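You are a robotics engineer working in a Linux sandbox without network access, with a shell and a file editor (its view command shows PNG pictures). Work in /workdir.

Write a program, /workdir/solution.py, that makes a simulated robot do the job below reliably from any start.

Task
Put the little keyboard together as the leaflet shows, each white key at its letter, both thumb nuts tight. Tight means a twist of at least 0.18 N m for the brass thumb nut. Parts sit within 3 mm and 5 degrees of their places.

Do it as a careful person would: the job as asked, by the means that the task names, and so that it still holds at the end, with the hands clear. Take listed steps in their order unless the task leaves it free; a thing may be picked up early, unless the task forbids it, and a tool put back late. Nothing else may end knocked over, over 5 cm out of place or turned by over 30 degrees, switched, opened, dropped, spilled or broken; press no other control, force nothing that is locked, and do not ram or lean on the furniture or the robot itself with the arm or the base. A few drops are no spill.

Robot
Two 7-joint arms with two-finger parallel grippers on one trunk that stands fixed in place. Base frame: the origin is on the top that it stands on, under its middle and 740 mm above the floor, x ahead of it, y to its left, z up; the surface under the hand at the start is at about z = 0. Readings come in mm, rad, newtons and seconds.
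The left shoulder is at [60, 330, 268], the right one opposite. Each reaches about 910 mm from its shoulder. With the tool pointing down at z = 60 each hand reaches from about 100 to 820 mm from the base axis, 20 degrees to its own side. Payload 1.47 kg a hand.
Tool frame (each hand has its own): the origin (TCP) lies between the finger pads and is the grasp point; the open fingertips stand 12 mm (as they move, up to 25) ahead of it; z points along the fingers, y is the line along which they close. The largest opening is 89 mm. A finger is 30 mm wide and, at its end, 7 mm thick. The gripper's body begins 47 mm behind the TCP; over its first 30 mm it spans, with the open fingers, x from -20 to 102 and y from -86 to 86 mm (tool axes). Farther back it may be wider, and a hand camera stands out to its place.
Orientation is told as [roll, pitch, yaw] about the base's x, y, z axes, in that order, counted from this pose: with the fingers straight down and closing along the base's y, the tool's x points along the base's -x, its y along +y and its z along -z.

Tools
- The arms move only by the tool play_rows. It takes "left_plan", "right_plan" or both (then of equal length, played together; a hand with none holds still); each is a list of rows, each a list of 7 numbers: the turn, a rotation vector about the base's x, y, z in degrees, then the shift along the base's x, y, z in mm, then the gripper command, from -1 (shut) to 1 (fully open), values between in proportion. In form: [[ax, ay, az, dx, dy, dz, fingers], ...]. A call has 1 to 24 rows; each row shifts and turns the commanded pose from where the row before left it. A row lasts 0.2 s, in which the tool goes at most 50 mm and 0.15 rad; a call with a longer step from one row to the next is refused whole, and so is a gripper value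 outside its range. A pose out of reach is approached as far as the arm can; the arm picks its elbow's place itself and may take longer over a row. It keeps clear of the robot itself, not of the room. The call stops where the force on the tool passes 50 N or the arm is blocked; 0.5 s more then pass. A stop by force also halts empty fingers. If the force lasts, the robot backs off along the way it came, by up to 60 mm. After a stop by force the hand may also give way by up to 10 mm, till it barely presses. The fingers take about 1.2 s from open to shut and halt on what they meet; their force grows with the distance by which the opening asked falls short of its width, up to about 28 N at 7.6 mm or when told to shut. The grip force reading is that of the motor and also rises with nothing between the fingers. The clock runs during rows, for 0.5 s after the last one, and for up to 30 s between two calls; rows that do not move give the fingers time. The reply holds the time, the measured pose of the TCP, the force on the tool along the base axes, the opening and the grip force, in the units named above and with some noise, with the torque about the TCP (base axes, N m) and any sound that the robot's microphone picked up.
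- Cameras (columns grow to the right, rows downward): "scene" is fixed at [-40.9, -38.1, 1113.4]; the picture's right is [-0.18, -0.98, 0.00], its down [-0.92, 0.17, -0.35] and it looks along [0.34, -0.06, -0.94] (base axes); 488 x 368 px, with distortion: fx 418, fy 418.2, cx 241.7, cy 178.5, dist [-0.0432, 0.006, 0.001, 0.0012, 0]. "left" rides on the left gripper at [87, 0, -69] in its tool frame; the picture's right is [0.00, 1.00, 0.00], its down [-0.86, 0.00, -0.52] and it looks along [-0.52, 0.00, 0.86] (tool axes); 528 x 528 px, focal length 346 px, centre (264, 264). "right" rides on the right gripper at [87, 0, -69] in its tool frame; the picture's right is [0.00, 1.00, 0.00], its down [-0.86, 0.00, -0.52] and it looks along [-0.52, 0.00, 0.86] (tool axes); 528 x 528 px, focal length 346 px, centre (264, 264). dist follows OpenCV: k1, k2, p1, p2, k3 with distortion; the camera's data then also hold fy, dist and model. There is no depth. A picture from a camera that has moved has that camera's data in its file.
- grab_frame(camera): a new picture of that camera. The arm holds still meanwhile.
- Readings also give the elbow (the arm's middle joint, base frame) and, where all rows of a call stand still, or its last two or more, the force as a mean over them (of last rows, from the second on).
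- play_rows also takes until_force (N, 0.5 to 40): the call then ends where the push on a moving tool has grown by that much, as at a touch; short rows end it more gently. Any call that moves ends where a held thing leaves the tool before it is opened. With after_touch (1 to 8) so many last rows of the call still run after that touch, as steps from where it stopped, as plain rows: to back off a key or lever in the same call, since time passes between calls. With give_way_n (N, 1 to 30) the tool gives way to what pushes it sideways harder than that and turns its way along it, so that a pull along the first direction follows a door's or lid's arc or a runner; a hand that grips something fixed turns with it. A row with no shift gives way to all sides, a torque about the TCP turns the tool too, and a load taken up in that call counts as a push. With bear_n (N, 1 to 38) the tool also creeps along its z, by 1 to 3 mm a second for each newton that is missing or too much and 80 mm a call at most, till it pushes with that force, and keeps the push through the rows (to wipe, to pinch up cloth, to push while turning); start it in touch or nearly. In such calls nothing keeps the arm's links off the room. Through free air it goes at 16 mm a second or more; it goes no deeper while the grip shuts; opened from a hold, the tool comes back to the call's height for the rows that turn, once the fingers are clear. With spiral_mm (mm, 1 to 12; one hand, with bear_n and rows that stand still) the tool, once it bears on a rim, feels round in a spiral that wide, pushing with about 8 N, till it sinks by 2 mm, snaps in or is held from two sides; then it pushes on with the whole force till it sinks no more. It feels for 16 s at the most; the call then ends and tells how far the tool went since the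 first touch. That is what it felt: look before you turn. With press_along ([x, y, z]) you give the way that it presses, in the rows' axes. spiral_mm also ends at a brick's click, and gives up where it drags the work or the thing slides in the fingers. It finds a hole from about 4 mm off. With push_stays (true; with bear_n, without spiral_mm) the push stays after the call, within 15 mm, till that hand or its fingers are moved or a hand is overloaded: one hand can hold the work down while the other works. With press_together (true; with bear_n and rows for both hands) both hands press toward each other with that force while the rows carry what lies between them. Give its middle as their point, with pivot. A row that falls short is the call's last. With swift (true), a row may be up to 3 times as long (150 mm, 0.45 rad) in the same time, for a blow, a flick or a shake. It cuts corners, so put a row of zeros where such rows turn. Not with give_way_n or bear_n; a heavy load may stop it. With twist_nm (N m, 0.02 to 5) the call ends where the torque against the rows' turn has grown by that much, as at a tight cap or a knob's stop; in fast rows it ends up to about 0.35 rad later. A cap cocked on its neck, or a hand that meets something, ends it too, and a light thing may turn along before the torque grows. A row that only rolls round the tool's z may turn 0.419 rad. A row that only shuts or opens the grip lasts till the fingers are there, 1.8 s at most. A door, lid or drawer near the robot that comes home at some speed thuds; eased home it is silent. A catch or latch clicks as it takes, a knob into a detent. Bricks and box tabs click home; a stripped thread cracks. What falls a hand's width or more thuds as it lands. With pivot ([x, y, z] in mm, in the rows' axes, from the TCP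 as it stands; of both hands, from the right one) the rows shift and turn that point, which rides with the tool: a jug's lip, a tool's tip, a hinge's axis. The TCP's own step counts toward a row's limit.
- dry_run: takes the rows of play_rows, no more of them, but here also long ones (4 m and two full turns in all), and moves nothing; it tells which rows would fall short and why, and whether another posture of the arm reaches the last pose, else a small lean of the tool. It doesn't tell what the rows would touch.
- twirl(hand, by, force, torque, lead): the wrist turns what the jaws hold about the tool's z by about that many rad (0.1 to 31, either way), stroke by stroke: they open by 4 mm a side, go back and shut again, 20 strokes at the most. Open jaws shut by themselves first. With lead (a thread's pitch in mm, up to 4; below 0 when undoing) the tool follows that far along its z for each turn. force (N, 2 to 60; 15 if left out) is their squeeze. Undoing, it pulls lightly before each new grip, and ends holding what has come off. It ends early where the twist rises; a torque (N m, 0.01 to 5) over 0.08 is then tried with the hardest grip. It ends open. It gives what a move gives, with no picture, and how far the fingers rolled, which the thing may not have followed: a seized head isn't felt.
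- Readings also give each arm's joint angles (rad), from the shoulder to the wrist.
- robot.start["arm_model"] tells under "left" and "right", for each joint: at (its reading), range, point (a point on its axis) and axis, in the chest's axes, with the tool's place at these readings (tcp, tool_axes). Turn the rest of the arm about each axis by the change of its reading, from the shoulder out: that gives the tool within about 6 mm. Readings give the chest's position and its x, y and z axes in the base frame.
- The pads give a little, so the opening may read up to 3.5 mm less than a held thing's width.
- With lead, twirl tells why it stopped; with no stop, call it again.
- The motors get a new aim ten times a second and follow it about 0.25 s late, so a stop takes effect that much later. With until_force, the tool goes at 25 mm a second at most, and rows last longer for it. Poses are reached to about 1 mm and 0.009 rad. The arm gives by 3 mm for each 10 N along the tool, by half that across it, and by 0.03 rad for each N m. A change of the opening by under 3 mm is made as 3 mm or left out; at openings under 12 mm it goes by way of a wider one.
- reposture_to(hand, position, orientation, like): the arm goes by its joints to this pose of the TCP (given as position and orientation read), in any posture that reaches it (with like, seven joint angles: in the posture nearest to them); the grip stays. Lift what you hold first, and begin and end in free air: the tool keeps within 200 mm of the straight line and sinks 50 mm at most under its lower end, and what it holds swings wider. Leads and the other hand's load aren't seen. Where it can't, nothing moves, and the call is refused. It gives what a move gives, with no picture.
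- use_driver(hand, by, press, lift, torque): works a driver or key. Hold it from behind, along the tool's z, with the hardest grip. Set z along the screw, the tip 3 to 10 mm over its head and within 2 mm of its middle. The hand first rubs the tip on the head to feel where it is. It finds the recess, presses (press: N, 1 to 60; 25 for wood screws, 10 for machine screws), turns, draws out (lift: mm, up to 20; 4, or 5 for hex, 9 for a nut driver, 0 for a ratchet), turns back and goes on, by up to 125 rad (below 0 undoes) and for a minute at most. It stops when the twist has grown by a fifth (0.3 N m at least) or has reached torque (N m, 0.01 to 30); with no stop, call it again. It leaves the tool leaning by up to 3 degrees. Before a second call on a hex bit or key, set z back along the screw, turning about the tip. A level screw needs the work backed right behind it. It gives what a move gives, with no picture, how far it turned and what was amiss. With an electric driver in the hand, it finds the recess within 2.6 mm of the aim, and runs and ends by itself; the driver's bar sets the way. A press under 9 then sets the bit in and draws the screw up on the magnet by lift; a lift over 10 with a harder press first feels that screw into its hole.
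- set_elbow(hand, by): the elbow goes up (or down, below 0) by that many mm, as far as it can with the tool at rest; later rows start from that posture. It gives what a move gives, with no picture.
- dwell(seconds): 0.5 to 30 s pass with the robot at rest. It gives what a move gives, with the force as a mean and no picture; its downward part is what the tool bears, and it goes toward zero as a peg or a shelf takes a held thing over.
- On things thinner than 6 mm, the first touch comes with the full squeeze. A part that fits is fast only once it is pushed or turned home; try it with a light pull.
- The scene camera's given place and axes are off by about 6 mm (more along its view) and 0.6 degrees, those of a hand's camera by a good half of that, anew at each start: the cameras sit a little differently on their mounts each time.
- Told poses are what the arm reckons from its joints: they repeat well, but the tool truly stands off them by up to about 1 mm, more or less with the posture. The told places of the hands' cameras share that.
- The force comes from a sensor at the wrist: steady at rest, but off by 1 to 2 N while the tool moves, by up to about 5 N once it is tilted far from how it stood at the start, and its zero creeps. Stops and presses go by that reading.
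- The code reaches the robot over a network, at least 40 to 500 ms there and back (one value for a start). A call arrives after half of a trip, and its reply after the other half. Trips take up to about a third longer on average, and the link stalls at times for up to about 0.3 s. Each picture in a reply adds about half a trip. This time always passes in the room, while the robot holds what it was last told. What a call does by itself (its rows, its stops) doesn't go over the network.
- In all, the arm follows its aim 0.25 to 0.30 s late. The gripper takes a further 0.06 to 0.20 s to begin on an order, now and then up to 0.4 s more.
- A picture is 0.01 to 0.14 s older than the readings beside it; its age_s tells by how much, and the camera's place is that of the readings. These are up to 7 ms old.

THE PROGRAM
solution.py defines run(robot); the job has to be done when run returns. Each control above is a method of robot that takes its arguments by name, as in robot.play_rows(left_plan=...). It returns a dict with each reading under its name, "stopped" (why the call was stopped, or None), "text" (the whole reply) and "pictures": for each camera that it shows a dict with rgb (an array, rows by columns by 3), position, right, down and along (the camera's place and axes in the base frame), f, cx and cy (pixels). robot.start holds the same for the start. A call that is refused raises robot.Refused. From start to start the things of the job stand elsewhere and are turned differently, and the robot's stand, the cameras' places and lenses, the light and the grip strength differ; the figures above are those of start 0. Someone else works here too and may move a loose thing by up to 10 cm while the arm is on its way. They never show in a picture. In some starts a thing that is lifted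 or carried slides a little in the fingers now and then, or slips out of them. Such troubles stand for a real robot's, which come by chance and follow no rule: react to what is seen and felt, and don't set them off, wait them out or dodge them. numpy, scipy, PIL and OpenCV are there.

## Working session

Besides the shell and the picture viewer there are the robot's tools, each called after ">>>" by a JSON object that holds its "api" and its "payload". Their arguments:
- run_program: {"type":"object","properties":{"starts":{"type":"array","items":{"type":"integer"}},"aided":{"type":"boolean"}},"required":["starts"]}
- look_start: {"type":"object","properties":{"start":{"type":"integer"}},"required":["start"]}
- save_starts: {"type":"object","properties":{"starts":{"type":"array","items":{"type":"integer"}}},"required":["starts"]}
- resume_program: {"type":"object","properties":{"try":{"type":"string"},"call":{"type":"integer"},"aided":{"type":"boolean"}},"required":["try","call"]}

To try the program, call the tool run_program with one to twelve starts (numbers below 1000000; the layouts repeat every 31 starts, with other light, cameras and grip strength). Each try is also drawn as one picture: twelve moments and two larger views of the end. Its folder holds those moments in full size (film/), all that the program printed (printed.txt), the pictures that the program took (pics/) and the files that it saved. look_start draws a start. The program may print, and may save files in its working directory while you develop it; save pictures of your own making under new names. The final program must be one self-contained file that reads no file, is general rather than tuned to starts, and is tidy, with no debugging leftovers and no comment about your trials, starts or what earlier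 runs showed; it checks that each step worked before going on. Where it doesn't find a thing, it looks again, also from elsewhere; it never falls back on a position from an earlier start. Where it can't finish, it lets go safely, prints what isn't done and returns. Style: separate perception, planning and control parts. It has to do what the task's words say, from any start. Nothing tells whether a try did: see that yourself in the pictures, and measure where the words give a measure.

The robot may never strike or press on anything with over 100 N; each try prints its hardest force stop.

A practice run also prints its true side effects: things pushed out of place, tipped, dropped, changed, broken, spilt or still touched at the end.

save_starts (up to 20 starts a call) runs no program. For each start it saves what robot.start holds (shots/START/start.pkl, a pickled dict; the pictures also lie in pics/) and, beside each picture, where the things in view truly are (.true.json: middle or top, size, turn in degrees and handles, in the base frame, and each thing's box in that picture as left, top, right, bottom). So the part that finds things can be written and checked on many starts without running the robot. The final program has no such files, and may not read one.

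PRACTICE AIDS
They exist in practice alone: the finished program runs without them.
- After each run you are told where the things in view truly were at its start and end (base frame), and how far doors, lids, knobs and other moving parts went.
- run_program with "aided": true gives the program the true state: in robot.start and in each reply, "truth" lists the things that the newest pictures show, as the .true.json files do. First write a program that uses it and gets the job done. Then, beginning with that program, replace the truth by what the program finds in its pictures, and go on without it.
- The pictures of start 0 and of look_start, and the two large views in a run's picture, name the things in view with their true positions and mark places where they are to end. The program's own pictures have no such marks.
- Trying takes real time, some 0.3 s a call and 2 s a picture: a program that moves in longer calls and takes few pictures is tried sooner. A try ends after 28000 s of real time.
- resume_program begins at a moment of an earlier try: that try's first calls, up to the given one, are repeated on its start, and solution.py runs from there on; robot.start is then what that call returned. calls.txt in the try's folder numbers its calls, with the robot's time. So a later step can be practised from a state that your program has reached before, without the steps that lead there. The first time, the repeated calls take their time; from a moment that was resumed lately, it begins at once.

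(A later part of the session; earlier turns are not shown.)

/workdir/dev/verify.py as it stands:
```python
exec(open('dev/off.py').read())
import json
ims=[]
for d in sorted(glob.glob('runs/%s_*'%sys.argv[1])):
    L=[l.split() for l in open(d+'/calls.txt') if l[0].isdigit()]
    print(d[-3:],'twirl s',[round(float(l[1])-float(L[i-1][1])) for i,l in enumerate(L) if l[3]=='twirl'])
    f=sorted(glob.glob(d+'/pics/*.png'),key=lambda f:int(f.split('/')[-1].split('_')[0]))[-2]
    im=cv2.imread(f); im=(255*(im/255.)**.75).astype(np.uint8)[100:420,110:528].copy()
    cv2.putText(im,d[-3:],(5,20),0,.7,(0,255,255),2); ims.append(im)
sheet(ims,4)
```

>>> {"api": "run_program", "payload": {"starts": [248,249,253,254,257,258,260,265,267,269,271,273]}}

```text
start 248: the program ran to its end; ended at 1196 s after 530 calls; force stops 0; side effects: none; picture: runs/028_start248/film.png
truly, at the start (base frame, mm): keyboard chassis middle [445.0, -150.0, 40.0], turned -90.0 degrees; low c white key middle [500.0, 189.0, 20.0], turned -88.0 degrees; d white key middle [320.0, 133.0, 20.0], turned -92.0 degrees; e white key middle [500.0, 77.0, 20.0], turned -89.0 degrees; f white key middle [320.0, 245.0, 20.0], turned -91.0 degrees; g white key middle [320.0, 77.0, 20.0], turned -88.0 degrees; a white key middle [500.0, 133.0, 20.0], turned -92.0 degrees; b white key middle [320.0, 189.0, 20.0], turned -89.0 degrees; high c white key middle [512.0, 307.0, 19.0], turned -6.0 degrees; black key middle [493.0, -365.0, 26.0], turned -88.0 degrees; black key middle [493.0, -410.0, 26.0], turned -91.0 degrees; black key middle [560.0, -455.0, 26.0], turned -101.0 degrees; black key middle [493.0, -500.0, 26.0], turned -92.0 degrees; pitch wheel middle [198.0, -455.0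, 25.0], turned 117.0 degrees; modulation wheel middle [299.0, -493.0, 36.0], turned 105.0 degrees; hinge cover middle [195.0, 48.0, 9.0], turned -97.0 degrees
truly, at the end (base frame, mm): keyboard chassis middle [445.0, -150.0, 40.0], turned -90.0 degrees; low c white key middle [448.0, -101.0, 38.0], turned -90.0 degrees; d white key middle [448.0, -125.0, 38.0], turned -90.0 degrees; e white key middle [448.0, -148.0, 38.0], turned -90.0 degrees; f white key middle [448.0, -172.0, 38.0], turned -90.0 degrees; g white key middle [447.0, -195.0, 38.0], turned -90.0 degrees; a white key middle [448.0, -219.0, 38.0], turned -90.0 degrees; b white key middle [447.0, -242.0, 38.0], turned -90.0 degrees; high c white key middle [448.0, -266.0, 38.0], turned -90.0 degrees; black key middle [471.0, -208.0, 44.0], turned -90.0 degrees; black key middle [471.0, -110.0, 44.0], turned -90.0 degrees; black key middle [472.0, -139.0, 44.0], turned -90.0 degrees; black key middle [471.0, -180.0, 44.0], turned -90.0 degrees; black key middle [471.0, -233.0, 44.0], turned -91.0 degrees; pitch wheel middle [405.0, -18.0, 53.0], turned 90.0 degrees; modulation wheel middle [406.0, -54.0, 53.0], turned 90.0 degrees
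hinge cover: it left the fingers
The keyboard is put together.

start 249: the program ran to its end; ended at 1278 s after 528 calls; force stops 0; side effects: none; picture: runs/028_start249/film.png
truly, at the start (base frame, mm): keyboard chassis middle [445.0, 150.0, 40.0], turned -90.0 degrees; low c white key middle [501.0, 489.0, 20.0], turned -88.0 degrees; d white key middle [321.0, 433.0, 20.0], turned -92.0 degrees; e white key middle [501.0, 377.0, 20.0], turned -89.0 degrees; f white key middle [274.0, 571.0, 20.0], turned 67.0 degrees; g white key middle [321.0, 377.0, 20.0], turned -88.0 degrees; a white key middle [501.0, 433.0, 20.0], turned -92.0 degrees; b white key middle [321.0, 489.0, 20.0], turned -89.0 degrees; high c white key middle [462.0, 589.0, 20.0], turned -84.0 degrees; black key middle [435.0, -47.0, 26.0], turned -94.0 degrees; black key middle [493.0, -110.0, 26.0], turned -91.0 degrees; black key middle [493.0, -155.0, 26.0], turned -89.0 degrees; black key middle [493.0, -200.0, 26.0], turned -92.0 degrees; black key middle [495.0, -306.0, 25.0], turned -29.0 degrees; pitch wheel middle [275.0, -60.0, 36.0], turned 76.0 degrees; modulation wheel middle [346.0, -276.0, 36.0], turned -79.0 degrees
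truly, at the end (base frame, mm): keyboard chassis middle [446.0, 150.0, 40.0], turned -90.0 degrees; low c white key middle [448.0, 199.0, 38.0], turned -90.0 degrees; d white key middle [447.0, 175.0, 38.0], turned -90.0 degrees; e white key middle [449.0, 152.0, 38.0], turned -90.0 degrees; f white key middle [448.0, 129.0, 38.0], turned -90.0 degrees; g white key middle [448.0, 105.0, 38.0], turned -90.0 degrees; a white key middle [447.0, 81.0, 38.0], turned -90.0 degrees; b white key middle [448.0, 58.0, 38.0], turned -90.0 degrees; high c white key middle [447.0, 34.0, 38.0], turned -90.0 degrees; black key middle [472.0, 66.0, 44.0], turned -90.0 degrees; black key middle [472.0, 93.0, 44.0], turned -90.0 degrees; black key middle [472.0, 121.0, 44.0], turned -91.0 degrees; black key middle [472.0, 161.0, 44.0], turned -90.0 degrees; black key middle [472.0, 189.0, 44.0], turned -90.0 degrees; pitch wheel middle [405.0, 282.0, 53.0], turned 90.0 degrees; modulation wheel middle [406.0, 246.0, 53.0], turned -90.0 degrees
The keyboard is put together.

start 253: the program ran to its end; ended at 1237 s after 612 calls; force stops 0; side effects: none; picture: runs/028_start253/film.png
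truly, at the start (base frame, mm): keyboard chassis middle [445.0, -250.0, 40.0], turned -90.0 degrees; low c white key middle [501.0, 89.0, 20.0], turned -88.0 degrees; d white key middle [321.0, 33.0, 20.0], turned -92.0 degrees; e white key middle [500.0, -23.0, 20.0], turned -89.0 degrees; f white key middle [321.0, 145.0, 20.0], turned -91.0 degrees; g white key middle [320.0, -23.0, 20.0], turned -88.0 degrees; a white key middle [520.0, 33.0, 20.0], turned -91.0 degrees; b white key middle [321.0, 89.0, 20.0], turned -89.0 degrees; high c white key middle [451.0, 195.0, 20.0], turned 86.0 degrees; black key middle [493.0, -465.0, 26.0], turned -88.0 degrees; black key middle [493.0, -510.0, 26.0], turned -91.0 degrees; black key middle [612.0, -559.0, 12.0], turned 0.0 degrees; black key middle [493.0, -600.0, 26.0], turned -92.0 degrees; black key middle [533.0, -687.0, 26.0], turned -122.0 degrees; pitch wheel middle [197.0, -426.0, 25.0], turned 149.0 degrees; modulation wheel middle [371.0, -511.0, 36.0], turned -79.0 degrees
truly, at the end (base frame, mm): keyboard chassis middle [445.0, -250.0, 40.0], turned -90.0 degrees; low c white key middle [448.0, -201.0, 38.0], turned -90.0 degrees; d white key middle [447.0, -225.0, 38.0], turned -90.0 degrees; e white key middle [447.0, -249.0, 38.0], turned -90.0 degrees; f white key middle [447.0, -272.0, 38.0], turned -90.0 degrees; g white key middle [447.0, -295.0, 38.0], turned -90.0 degrees; a white key middle [447.0, -320.0, 38.0], turned -90.0 degrees; b white key middle [448.0, -343.0, 38.0], turned -90.0 degrees; high c white key middle [447.0, -366.0, 38.0], turned -90.0 degrees; black key middle [471.0, -307.0, 44.0], turned -90.0 degrees; black key middle [470.0, -280.0, 44.0], turned -90.0 degrees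; black key middle [471.0, -335.0, 44.0], turned -90.0 degrees; black key middle [471.0, -211.0, 44.0], turned -90.0 degrees; black key middle [471.0, -239.0, 44.0], turned -90.0 degrees; pitch wheel middle [406.0, -118.0, 53.0], turned -90.0 degrees; modulation wheel middle [405.0, -155.0, 53.0], turned -90.0 degrees
thumb nut 1: it left the fingers
The keyboard is put together.

start 254: the program ran to its end; ended at 1313 s after 595 calls; force stops 0; side effects: none; picture: runs/028_start254/film.png
truly, at the start (base frame, mm): keyboard chassis middle [445.0, 150.0, 40.0], turned -90.0 degrees; low c white key middle [484.0, 486.0, 20.0], turned 96.0 degrees; d white key middle [321.0, 433.0, 20.0], turned -92.0 degrees; e white key middle [501.0, 377.0, 20.0], turned -89.0 degrees; f white key middle [264.0, 598.0, 21.0], turned 50.0 degrees; g white key middle [321.0, 377.0, 20.0], turned -88.0 degrees; a white key middle [501.0, 433.0, 20.0], turned -92.0 degrees; b white key middle [321.0, 489.0, 20.0], turned -89.0 degrees; high c white key middle [491.0, 577.0, 20.0], turned -60.0 degrees; black key middle [493.0, -65.0, 26.0], turned -88.0 degrees; black key middle [493.0, -110.0, 26.0], turned -91.0 degrees; black key middle [493.0, -155.0, 26.0], turned -89.0 degrees; black key middle [493.0, -200.0, 26.0], turned -92.0 degrees; black key middle [497.0, -314.0, 24.0], turned 144.0 degrees; pitch wheel middle [307.0, -199.0, 36.0], turned -134.0 degrees; modulation wheel middle [314.0, -104.0, 36.0], turned -64.0 degrees
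truly, at the end (base frame, mm): keyboard chassis middle [445.0, 150.0, 40.0], turned -90.0 degrees; low c white key middle [448.0, 198.0, 38.0], turned -90.0 degrees; d white key middle [447.0, 175.0, 38.0], turned -90.0 degrees; e white key middle [448.0, 151.0, 38.0], turned -90.0 degrees; f white key middle [447.0, 128.0, 38.0], turned -90.0 degrees; g white key middle [447.0, 104.0, 38.0], turned -90.0 degrees; a white key middle [447.0, 81.0, 38.0], turned -90.0 degrees; b white key middle [446.0, 56.0, 38.0], turned -90.0 degrees; high c white key middle [447.0, 34.0, 38.0], turned -90.0 degrees; black key middle [471.0, 160.0, 44.0], turned -90.0 degrees; black key middle [471.0, 65.0, 44.0], turned -91.0 degrees; black key middle [471.0, 92.0, 44.0], turned -90.0 degrees; black key middle [472.0, 119.0, 44.0], turned -90.0 degrees; black key middle [472.0, 188.0, 44.0], turned -91.0 degrees; pitch wheel middle [406.0, 281.0, 53.0], turned -90.0 degrees; modulation wheel middle [406.0, 244.0, 53.0], turned -90.0 degrees
hinge cover: it left the fingers
thumb nut 1: it left the fingers
The keyboard is put together.

start 257: the program ran to its end; ended at 1187 s after 560 calls; force stops 0; side effects: none; picture: runs/028_start257/film.png
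truly, at the start (base frame, mm): keyboard chassis middle [480.0, -35.0, 40.0], turned 83.0 degrees; low c white key middle [501.0, 289.0, 20.0], turned -88.0 degrees; d white key middle [321.0, 233.0, 20.0], turned -92.0 degrees; e white key middle [501.0, 177.0, 20.0], turned -89.0 degrees; f white key middle [321.0, 345.0, 20.0], turned -91.0 degrees; g white key middle [321.0, 177.0, 20.0], turned -88.0 degrees; a white key middle [501.0, 233.0, 20.0], turned -92.0 degrees; b white key middle [321.0, 289.0, 20.0], turned -89.0 degrees; high c white key middle [506.0, 369.0, 20.0], turned -117.0 degrees; black key middle [517.0, -250.0, 26.0], turned -104.0 degrees; black key middle [493.0, -310.0, 26.0], turned -91.0 degrees; black key middle [504.0, -344.0, 26.0], turned 89.0 degrees; black key middle [516.0, -400.0, 26.0], turned 80.0 degrees; black key middle [497.0, -486.0, 26.0], turned -73.0 degrees; pitch wheel middle [240.0, -409.0, 36.0], turned -149.0 degrees; modulation wheel middle [342.0, -456.0, 36.0], turned 8.0 degrees
truly, at the end (base frame, mm): keyboard chassis middle [480.0, -35.0, 40.0], turned 83.0 degrees; low c white key middle [471.0, -83.0, 38.0], turned 83.0 degrees; d white key middle [474.0, -60.0, 38.0], turned 82.0 degrees; e white key middle [478.0, -37.0, 38.0], turned 82.0 degrees; f white key middle [480.0, -13.0, 38.0], turned 82.0 degrees; g white key middle [483.0, 10.0, 38.0], turned 82.0 degrees; a white key middle [486.0, 34.0, 38.0], turned 83.0 degrees; b white key middle [490.0, 57.0, 38.0], turned 83.0 degrees; high c white key middle [493.0, 80.0, 38.0], turned 82.0 degrees; black key middle [465.0, 52.0, 44.0], turned 83.0 degrees; black key middle [458.0, -1.0, 44.0], turned 83.0 degrees; black key middle [462.0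, 25.0, 44.0], turned 83.0 degrees; black key middle [449.0, -70.0, 44.0], turned 83.0 degrees; black key middle [453.0, -42.0, 44.0], turned 82.0 degrees; pitch wheel middle [502.0, -170.0, 53.0], turned -97.0 degrees; modulation wheel middle [507.0, -134.0, 53.0], turned 83.0 degrees
The keyboard is put together.

start 258: the program ran to its end; ended at 1224 s after 583 calls; force stops 0; side effects: none; picture: runs/028_start258/film.png
truly, at the start (base frame, mm): keyboard chassis middle [445.0, 200.0, 40.0], turned -90.0 degrees; low c white key middle [501.0, 539.0, 20.0], turned -88.0 degrees; d white key middle [321.0, 483.0, 20.0], turned -92.0 degrees; e white key middle [501.0, 427.0, 20.0], turned -89.0 degrees; f white key middle [278.0, 644.0, 20.0], turned 140.0 degrees; g white key middle [321.0, 427.0, 20.0], turned -88.0 degrees; a white key middle [501.0, 483.0, 20.0], turned -92.0 degrees; b white key middle [321.0, 539.0, 20.0], turned -89.0 degrees; high c white key middle [471.0, 633.0, 20.0], turned -77.0 degrees; black key middle [493.0, -15.0, 26.0], turned -88.0 degrees; black key middle [493.0, -60.0, 26.0], turned -91.0 degrees; black key middle [538.0, -100.0, 26.0], turned -93.0 degrees; black key middle [502.0, -152.0, 26.0], turned 104.0 degrees; black key middle [511.0, -225.0, 26.0], turned 95.0 degrees; pitch wheel middle [418.0, -207.0, 36.0], turned 165.0 degrees; modulation wheel middle [353.0, -135.0, 36.0], turned -14.0 degrees
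truly, at the end (base frame, mm): keyboard chassis middle [445.0, 200.0, 40.0], turned -90.0 degrees; low c white key middle [447.0, 249.0, 38.0], turned -90.0 degrees; d white key middle [447.0, 225.0, 38.0], turned -90.0 degrees; e white key middle [447.0, 201.0, 38.0], turned -90.0 degrees; f white key middle [448.0, 178.0, 38.0], turned -90.0 degrees; g white key middle [447.0, 155.0, 38.0], turned -90.0 degrees; a white key middle [447.0, 131.0, 38.0], turned -90.0 degrees; b white key middle [447.0, 107.0, 38.0], turned -90.0 degrees; high c white key middle [447.0, 83.0, 38.0], turned -90.0 degrees; black key middle [472.0, 143.0, 44.0], turned -90.0 degrees; black key middle [472.0, 116.0, 44.0], turned -90.0 degrees; black key middle [472.0, 169.0, 44.0], turned -90.0 degrees; black key middle [471.0, 239.0, 44.0], turned -90.0 degrees; black key middle [472.0, 211.0, 44.0], turned -90.0 degrees; pitch wheel middle [406.0, 332.0, 53.0], turned 90.0 degrees; modulation wheel middle [405.0, 295.0, 53.0], turned -90.0 degrees
The keyboard is put together.

start 260: the program ran to its end; ended at 1133 s after 553 calls; force stops 0; side effects: none; picture: runs/028_start260/film.png
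truly, at the start (base frame, mm): keyboard chassis middle [395.0, -100.0, 40.0], turned -90.0 degrees; low c white key middle [451.0, 239.0, 20.0], turned -88.0 degrees; d white key middle [271.0, 183.0, 20.0], turned -92.0 degrees; e white key middle [451.0, 127.0, 20.0], turned -89.0 degrees; f white key middle [288.0, 310.0, 20.0], turned -93.0 degrees; g white key middle [271.0, 127.0, 20.0], turned -88.0 degrees; a white key middle [451.0, 183.0, 20.0], turned -92.0 degrees; b white key middle [271.0, 239.0, 20.0], turned -89.0 degrees; high c white key middle [457.0, 325.0, 20.0], turned 123.0 degrees; black key middle [443.0, -315.0, 26.0], turned -88.0 degrees; black key middle [443.0, -360.0, 26.0], turned -91.0 degrees; black key middle [443.0, -405.0, 26.0], turned -89.0 degrees; black key middle [443.0, -450.0, 26.0], turned -92.0 degrees; black key middle [416.0, -554.0, 26.0], turned 157.0 degrees; pitch wheel middle [308.0, -453.0, 36.0], turned 54.0 degrees; modulation wheel middle [119.0, -444.0, 15.0], turned 167.0 degrees
truly, at the end (base frame, mm): keyboard chassis middle [395.0, -100.0, 40.0], turned -90.0 degrees; low c white key middle [397.0, -52.0, 38.0], turned -90.0 degrees; d white key middle [397.0, -75.0, 38.0], turned -90.0 degrees; e white key middle [398.0, -98.0, 38.0], turned -90.0 degrees; f white key middle [397.0, -122.0, 38.0], turned -90.0 degrees; g white key middle [398.0, -146.0, 38.0], turned -90.0 degrees; a white key middle [398.0, -170.0, 38.0], turned -90.0 degrees; b white key middle [397.0, -193.0, 38.0], turned -90.0 degrees; high c white key middle [397.0, -216.0, 38.0], turned -90.0 degrees; black key middle [421.0, -184.0, 44.0], turned -90.0 degrees; black key middle [421.0, -157.0, 44.0], turned -90.0 degrees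; black key middle [421.0, -89.0, 44.0], turned -90.0 degrees; black key middle [422.0, -62.0, 44.0], turned -90.0 degrees; black key middle [422.0, -131.0, 44.0], turned -90.0 degrees; pitch wheel middle [355.0, 31.0, 53.0], turned 90.0 degrees; modulation wheel middle [355.0, -5.0, 53.0], turned 90.0 degrees
white key F: it is no longer where it was
The keyboard is put together.

start 265: the program ran to its end; ended at 1111 s after 520 calls; force stops 0; side effects: none; picture: runs/028_start265/film.png
truly, at the start (base frame, mm): keyboard chassis middle [445.0, -50.0, 40.0], turned -90.0 degrees; low c white key middle [501.0, 289.0, 20.0], turned -88.0 degrees; d white key middle [321.0, 233.0, 20.0], turned -92.0 degrees; e white key middle [501.0, 177.0, 20.0], turned -89.0 degrees; f white key middle [294.0, 384.0, 20.0], turned 103.0 degrees; g white key middle [321.0, 177.0, 20.0], turned -88.0 degrees; a white key middle [501.0, 233.0, 20.0], turned -92.0 degrees; b white key middle [321.0, 289.0, 20.0], turned -89.0 degrees; high c white key middle [469.0, 412.0, 18.0], turned -119.0 degrees; black key middle [493.0, -265.0, 26.0], turned -88.0 degrees; black key middle [493.0, -310.0, 26.0], turned -91.0 degrees; black key middle [527.0, -384.0, 26.0], turned 173.0 degrees; black key middle [580.0, -401.0, 26.0], turned -166.0 degrees; black key middle [451.0, -457.0, 26.0], turned -105.0 degrees; pitch wheel middle [340.0, -380.0, 36.0], turned -155.0 degrees; modulation wheel middle [408.0, -294.0, 36.0], turned -15.0 degrees
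truly, at the end (base frame, mm): keyboard chassis middle [445.0, -50.0, 40.0], turned -90.0 degrees; low c white key middle [447.0, -2.0, 38.0], turned -90.0 degrees; d white key middle [447.0, -25.0, 38.0], turned -90.0 degrees; e white key middle [447.0, -49.0, 38.0], turned -90.0 degrees; f white key middle [447.0, -72.0, 38.0], turned -90.0 degrees; g white key middle [447.0, -96.0, 38.0], turned -90.0 degrees; a white key middle [447.0, -120.0, 38.0], turned -90.0 degrees; b white key middle [448.0, -143.0, 38.0], turned -90.0 degrees; high c white key middle [447.0, -166.0, 38.0], turned -90.0 degrees; black key middle [471.0, -107.0, 44.0], turned -91.0 degrees; black key middle [472.0, -135.0, 44.0], turned -90.0 degrees; black key middle [472.0, -11.0, 44.0], turned -91.0 degrees; black key middle [471.0, -80.0, 44.0], turned -91.0 degrees; black key middle [471.0, -40.0, 44.0], turned -91.0 degrees; pitch wheel middle [406.0, 81.0, 53.0], turned -89.0 degrees; modulation wheel middle [406.0, 46.0, 53.0], turned -90.0 degrees
The keyboard is put together.

start 267: the program ran to its end; ended at 1130 s after 525 calls; force stops 0; side effects: none; picture: runs/028_start267/film.png
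truly, at the start (base frame, mm): keyboard chassis middle [445.0, 150.0, 40.0], turned -90.0 degrees; low c white key middle [491.0, 503.0, 20.0], turned -77.0 degrees; d white key middle [320.0, 433.0, 20.0], turned -92.0 degrees; e white key middle [500.0, 377.0, 20.0], turned -89.0 degrees; f white key middle [320.0, 545.0, 20.0], turned -91.0 degrees; g white key middle [320.0, 377.0, 20.0], turned -88.0 degrees; a white key middle [500.0, 433.0, 20.0], turned -92.0 degrees; b white key middle [301.0, 496.0, 20.0], turned 89.0 degrees; high c white key middle [484.0, 604.0, 19.0], turned 115.0 degrees; black key middle [493.0, -65.0, 26.0], turned -88.0 degrees; black key middle [493.0, -110.0, 26.0], turned -91.0 degrees; black key middle [511.0, -162.0, 26.0], turned 77.0 degrees; black key middle [493.0, -200.0, 26.0], turned -92.0 degrees; black key middle [509.0, -256.0, 26.0], turned 54.0 degrees; pitch wheel middle [333.0, -215.0, 36.0], turned -15.0 degrees; modulation wheel middle [322.0, -282.0, 36.0], turned -84.0 degrees
truly, at the end (base frame, mm): keyboard chassis middle [445.0, 150.0, 40.0], turned -90.0 degrees; low c white key middle [448.0, 198.0, 38.0], turned -90.0 degrees; d white key middle [448.0, 175.0, 38.0], turned -90.0 degrees; e white key middle [448.0, 151.0, 38.0], turned -90.0 degrees; f white key middle [447.0, 128.0, 38.0], turned -90.0 degrees; g white key middle [448.0, 104.0, 38.0], turned -90.0 degrees; a white key middle [448.0, 81.0, 38.0], turned -90.0 degrees; b white key middle [448.0, 57.0, 38.0], turned -90.0 degrees; high c white key middle [447.0, 34.0, 38.0], turned -90.0 degrees; black key middle [472.0, 161.0, 44.0], turned -90.0 degrees; black key middle [472.0, 119.0, 44.0], turned -90.0 degrees; black key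 middle [472.0, 189.0, 44.0], turned -90.0 degrees; black key middle [471.0, 66.0, 44.0], turned -90.0 degrees; black key middle [471.0, 92.0, 44.0], turned -90.0 degrees; pitch wheel middle [405.0, 282.0, 53.0], turned -90.0 degrees; modulation wheel middle [406.0, 245.0, 53.0], turned -90.0 degrees
The keyboard is put together.

start 269: the program ran to its end; ended at 1252 s after 606 calls; force stops 0; side effects: none; picture: runs/028_start269/film.png
truly, at the start (base frame, mm): keyboard chassis middle [445.0, 150.0, 40.0], turned -90.0 degrees; low c white key middle [500.0, 489.0, 20.0], turned -88.0 degrees; d white key middle [320.0, 433.0, 20.0], turned -92.0 degrees; e white key middle [500.0, 377.0, 20.0], turned -89.0 degrees; f white key middle [320.0, 545.0, 20.0], turned -91.0 degrees; g white key middle [320.0, 377.0, 20.0], turned -88.0 degrees; a white key middle [500.0, 433.0, 20.0], turned -92.0 degrees; b white key middle [320.0, 489.0, 20.0], turned -89.0 degrees; high c white key middle [433.0, 617.0, 14.0], turned -90.0 degrees; black key middle [493.0, -65.0, 26.0], turned -88.0 degrees; black key middle [494.0, -144.0, 26.0], turned 80.0 degrees; black key middle [586.0, -153.0, 26.0], turned -21.0 degrees; black key middle [482.0, -183.0, 26.0], turned 89.0 degrees; pitch wheel middle [363.0, -249.0, 36.0], turned -2.0 degrees; modulation wheel middle [315.0, -142.0, 36.0], turned -35.0 degrees; hinge cover middle [206.0, 170.0, 16.0], turned -111.0 degrees
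truly, at the end (base frame, mm): keyboard chassis middle [445.0, 150.0, 40.0], turned -90.0 degrees; low c white key middle [448.0, 199.0, 38.0], turned -90.0 degrees; d white key middle [447.0, 175.0, 38.0], turned -91.0 degrees; e white key middle [447.0, 151.0, 38.0], turned -90.0 degrees; f white key middle [447.0, 128.0, 38.0], turned -91.0 degrees; g white key middle [447.0, 104.0, 38.0], turned -90.0 degrees; a white key middle [447.0, 81.0, 38.0], turned -90.0 degrees; b white key middle [447.0, 57.0, 38.0], turned -90.0 degrees; high c white key middle [447.0, 33.0, 38.0], turned -90.0 degrees; black key middle [471.0, 189.0, 44.0], turned -90.0 degrees; black key middle [471.0, 92.0, 44.0], turned -90.0 degrees; black key middle [472.0, 119.0, 44.0], turned -90.0 degrees; black key middle [471.0, 66.0, 44.0], turned -90.0 degrees; black key middle [472.0, 160.0, 44.0], turned -90.0 degrees; pitch wheel middle [405.0, 282.0, 53.0], turned -90.0 degrees; modulation wheel middle [406.0, 246.0, 53.0], turned -90.0 degrees
thumb nut 1: it left the fingers
The keyboard is put together.

start 271: the program ran to its end; ended at 1223 s after 613 calls; force stops 0; side effects: none; picture: runs/028_start271/film.png
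truly, at the start (base frame, mm): keyboard chassis middle [445.0, -150.0, 40.0], turned -90.0 degrees; low c white key middle [427.0, 211.0, 20.0], turned -82.0 degrees; d white key middle [321.0, 133.0, 20.0], turned -92.0 degrees; e white key middle [501.0, 77.0, 20.0], turned -89.0 degrees; f white key middle [297.0, 267.0, 20.0], turned -92.0 degrees; g white key middle [321.0, 77.0, 20.0], turned -88.0 degrees; a white key middle [534.0, 143.0, 20.0], turned -83.0 degrees; b white key middle [243.0, 199.0, 20.0], turned 86.0 degrees; high c white key middle [473.0, 324.0, 14.0], turned -45.0 degrees; black key middle [493.0, -365.0, 26.0], turned -88.0 degrees; black key middle [488.0, -397.0, 26.0], turned 85.0 degrees; black key middle [478.0, -476.0, 26.0], turned 58.0 degrees; black key middle [593.0, -531.0, 26.0], turned -152.0 degrees; black key middle [465.0, -550.0, 26.0], turned -65.0 degrees; pitch wheel middle [233.0, -437.0, 36.0], turned 20.0 degrees; hinge cover middle [246.0, -65.0, 20.0], turned -124.0 degrees
truly, at the end (base frame, mm): keyboard chassis middle [445.0, -151.0, 40.0], turned -90.0 degrees; low c white key middle [448.0, -102.0, 38.0], turned -91.0 degrees; d white key middle [448.0, -126.0, 38.0], turned -91.0 degrees; e white key middle [447.0, -149.0, 38.0], turned -91.0 degrees; f white key middle [447.0, -172.0, 38.0], turned -90.0 degrees; g white key middle [447.0, -196.0, 38.0], turned -91.0 degrees; a white key middle [447.0, -220.0, 38.0], turned -90.0 degrees; b white key middle [446.0, -243.0, 38.0], turned -90.0 degrees; high c white key middle [447.0, -266.0, 38.0], turned -90.0 degrees; black key middle [471.0, -139.0, 44.0], turned -91.0 degrees; black key middle [471.0, -111.0, 44.0], turned -91.0 degrees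; black key middle [471.0, -207.0, 44.0], turned -91.0 degrees; black key middle [470.0, -181.0, 44.0], turned -90.0 degrees; black key middle [470.0, -235.0, 44.0], turned -90.0 degrees; pitch wheel middle [405.0, -20.0, 53.0], turned -90.0 degrees; modulation wheel middle [405.0, -55.0, 53.0], turned 89.0 degrees
The keyboard is put together.

start 273: the program ran to its end; ended at 1100 s after 513 calls; force stops 0; side effects: none; picture: runs/028_start273/film.png
truly, at the start (base frame, mm): keyboard chassis middle [480.0, -157.0, 40.0], turned 85.0 degrees; low c white key middle [501.0, 189.0, 20.0], turned -88.0 degrees; d white key middle [321.0, 133.0, 20.0], turned -92.0 degrees; e white key middle [501.0, 77.0, 20.0], turned -89.0 degrees; f white key middle [332.0, 289.0, 20.0], turned 117.0 degrees; g white key middle [321.0, 77.0, 20.0], turned -88.0 degrees; a white key middle [501.0, 133.0, 20.0], turned -92.0 degrees; b white key middle [321.0, 189.0, 20.0], turned -89.0 degrees; high c white key middle [492.0, 294.0, 20.0], turned -151.0 degrees; black key middle [493.0, -365.0, 26.0], turned -88.0 degrees; black key middle [493.0, -410.0, 26.0], turned -91.0 degrees; black key middle [493.0, -455.0, 26.0], turned -89.0 degrees; black key middle [493.0, -500.0, 26.0], turned -92.0 degrees; black key middle [546.0, -532.0, 26.0], turned -87.0 degrees; pitch wheel middle [362.0, -595.0, 36.0], turned -94.0 degrees; modulation wheel middle [280.0, -550.0, 36.0], turned -173.0 degrees
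truly, at the end (base frame, mm): keyboard chassis middle [479.0, -157.0, 40.0], turned 85.0 degrees; low c white key middle [473.0, -206.0, 38.0], turned 85.0 degrees; d white key middle [474.0, -182.0, 38.0], turned 85.0 degrees; e white key middle [477.0, -159.0, 38.0], turned 85.0 degrees; f white key middle [478.0, -135.0, 38.0], turned 85.0 degrees; g white key middle [481.0, -111.0, 38.0], turned 85.0 degrees; a white key middle [482.0, -88.0, 38.0], turned 85.0 degrees; b white key middle [484.0, -65.0, 38.0], turned 85.0 degrees; high c white key middle [486.0, -41.0, 38.0], turned 85.0 degrees; black key middle [460.0, -71.0, 44.0], turned 85.0 degrees; black key middle [450.0, -194.0, 44.0], turned 86.0 degrees; black key middle [452.0, -166.0, 44.0], turned 85.0 degrees; black key middle [455.0, -124.0, 44.0], turned 85.0 degrees; black key middle [458.0, -98.0, 44.0], turned 85.0 degrees; pitch wheel middle [509.0, -292.0, 53.0], turned -95.0 degrees; modulation wheel middle [512.0, -256.0, 53.0], turned -95.0 degrees
thumb nut 1: it is no longer where it was
The keyboard is put together.
```

```bash
cd /workdir; python3 dev/verify.py 028
```

```text
248 twirl s [65, 62, 34, 13, 65, 62, 35, 24]
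249 twirl s [64, 62, 26, 15, 64, 62, 26, 13]
253 twirl s [65, 61, 34, 27, 64, 61, 34, 24]
254 twirl s [66, 63, 25, 13, 64, 63, 34, 12]
257 twirl s [66, 63, 36, 12, 65, 63, 34, 12]
258 twirl s [65, 62, 35, 15, 65, 62, 35, 13]
260 twirl s [65, 62, 25, 12, 64, 62, 35, 24]
265 twirl s [65, 62, 34, 27, 66, 62, 25, 12]
267 twirl s [64, 62, 25, 12, 64, 62, 36, 14]
269 twirl s [64, 62, 25, 12, 64, 62, 25, 12]
271 twirl s [65, 62, 38, 12, 65, 62, 45, 12]
273 twirl s [64, 62, 35, 26, 66, 63, 25, 12]
```

View /workdir/v/a.png

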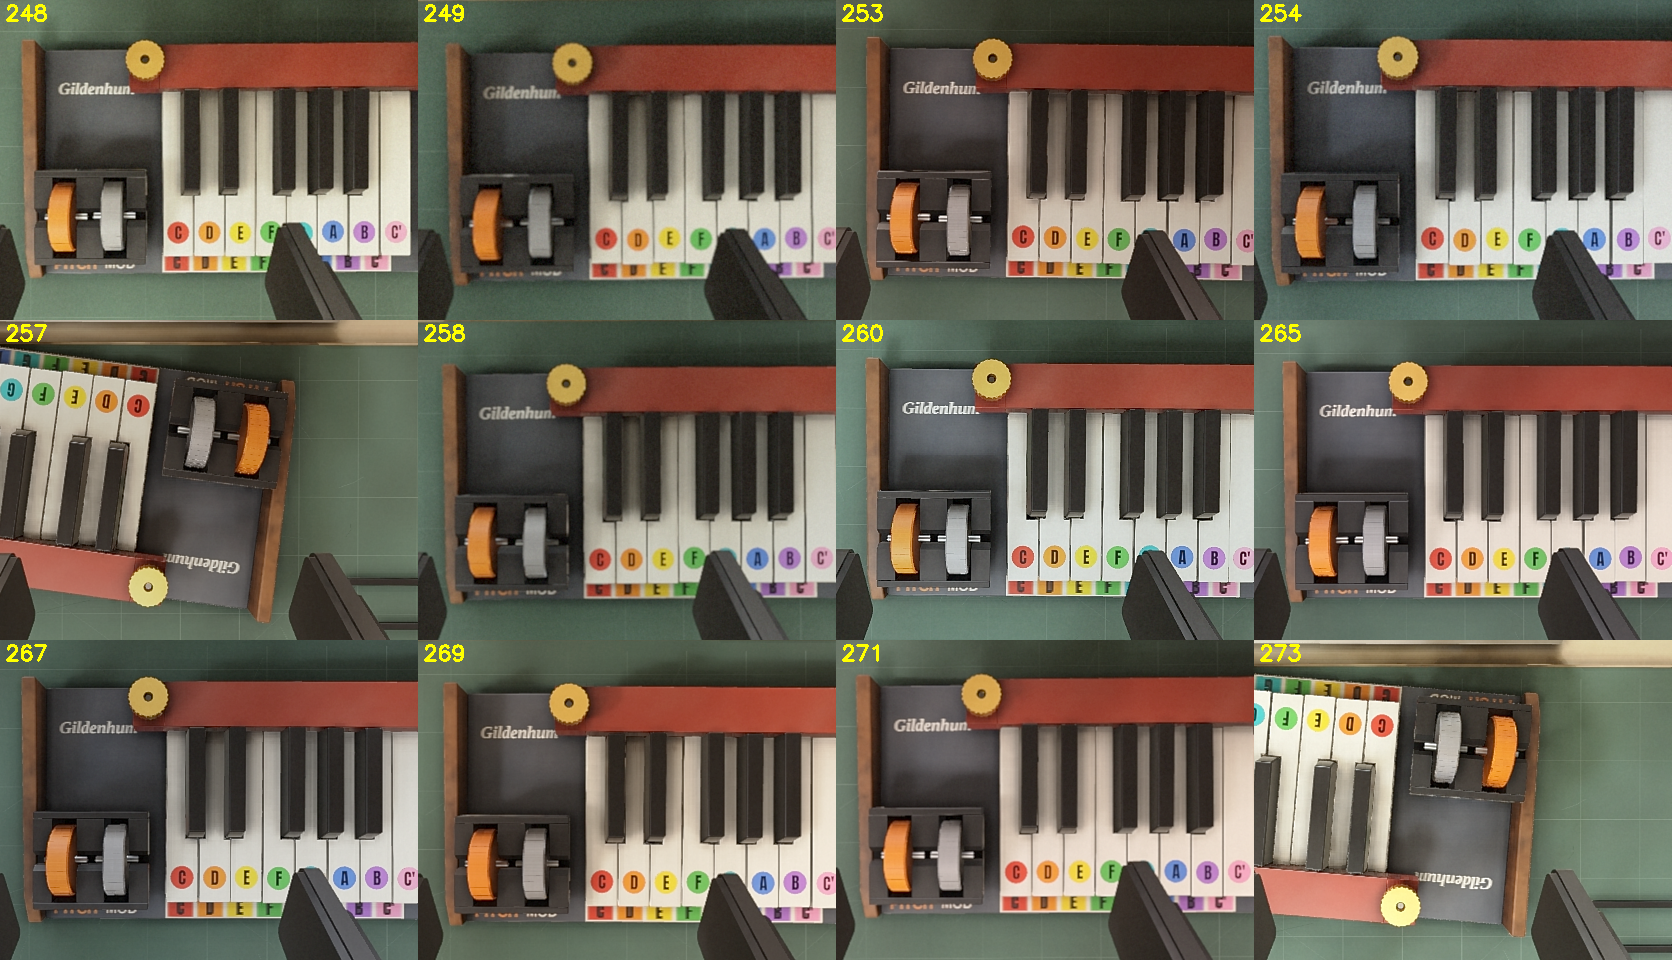

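```bash
cd /workdir; sed -e 's/\[-2\]$/[-1]/' -e 's/110:528/30:448/' -e "/print(d/d" dev/verify.py > dev/verify2.py; python3 dev/verify2.py 028
```

```text
(no output)
```

View /workdir/v/a.png

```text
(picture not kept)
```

```bash
cd /workdir; cmp solution.py dev/final_028.py && echo "final_028 in place"; ls runs | tail -1
```

```text
final_028 in place
028_start273
```

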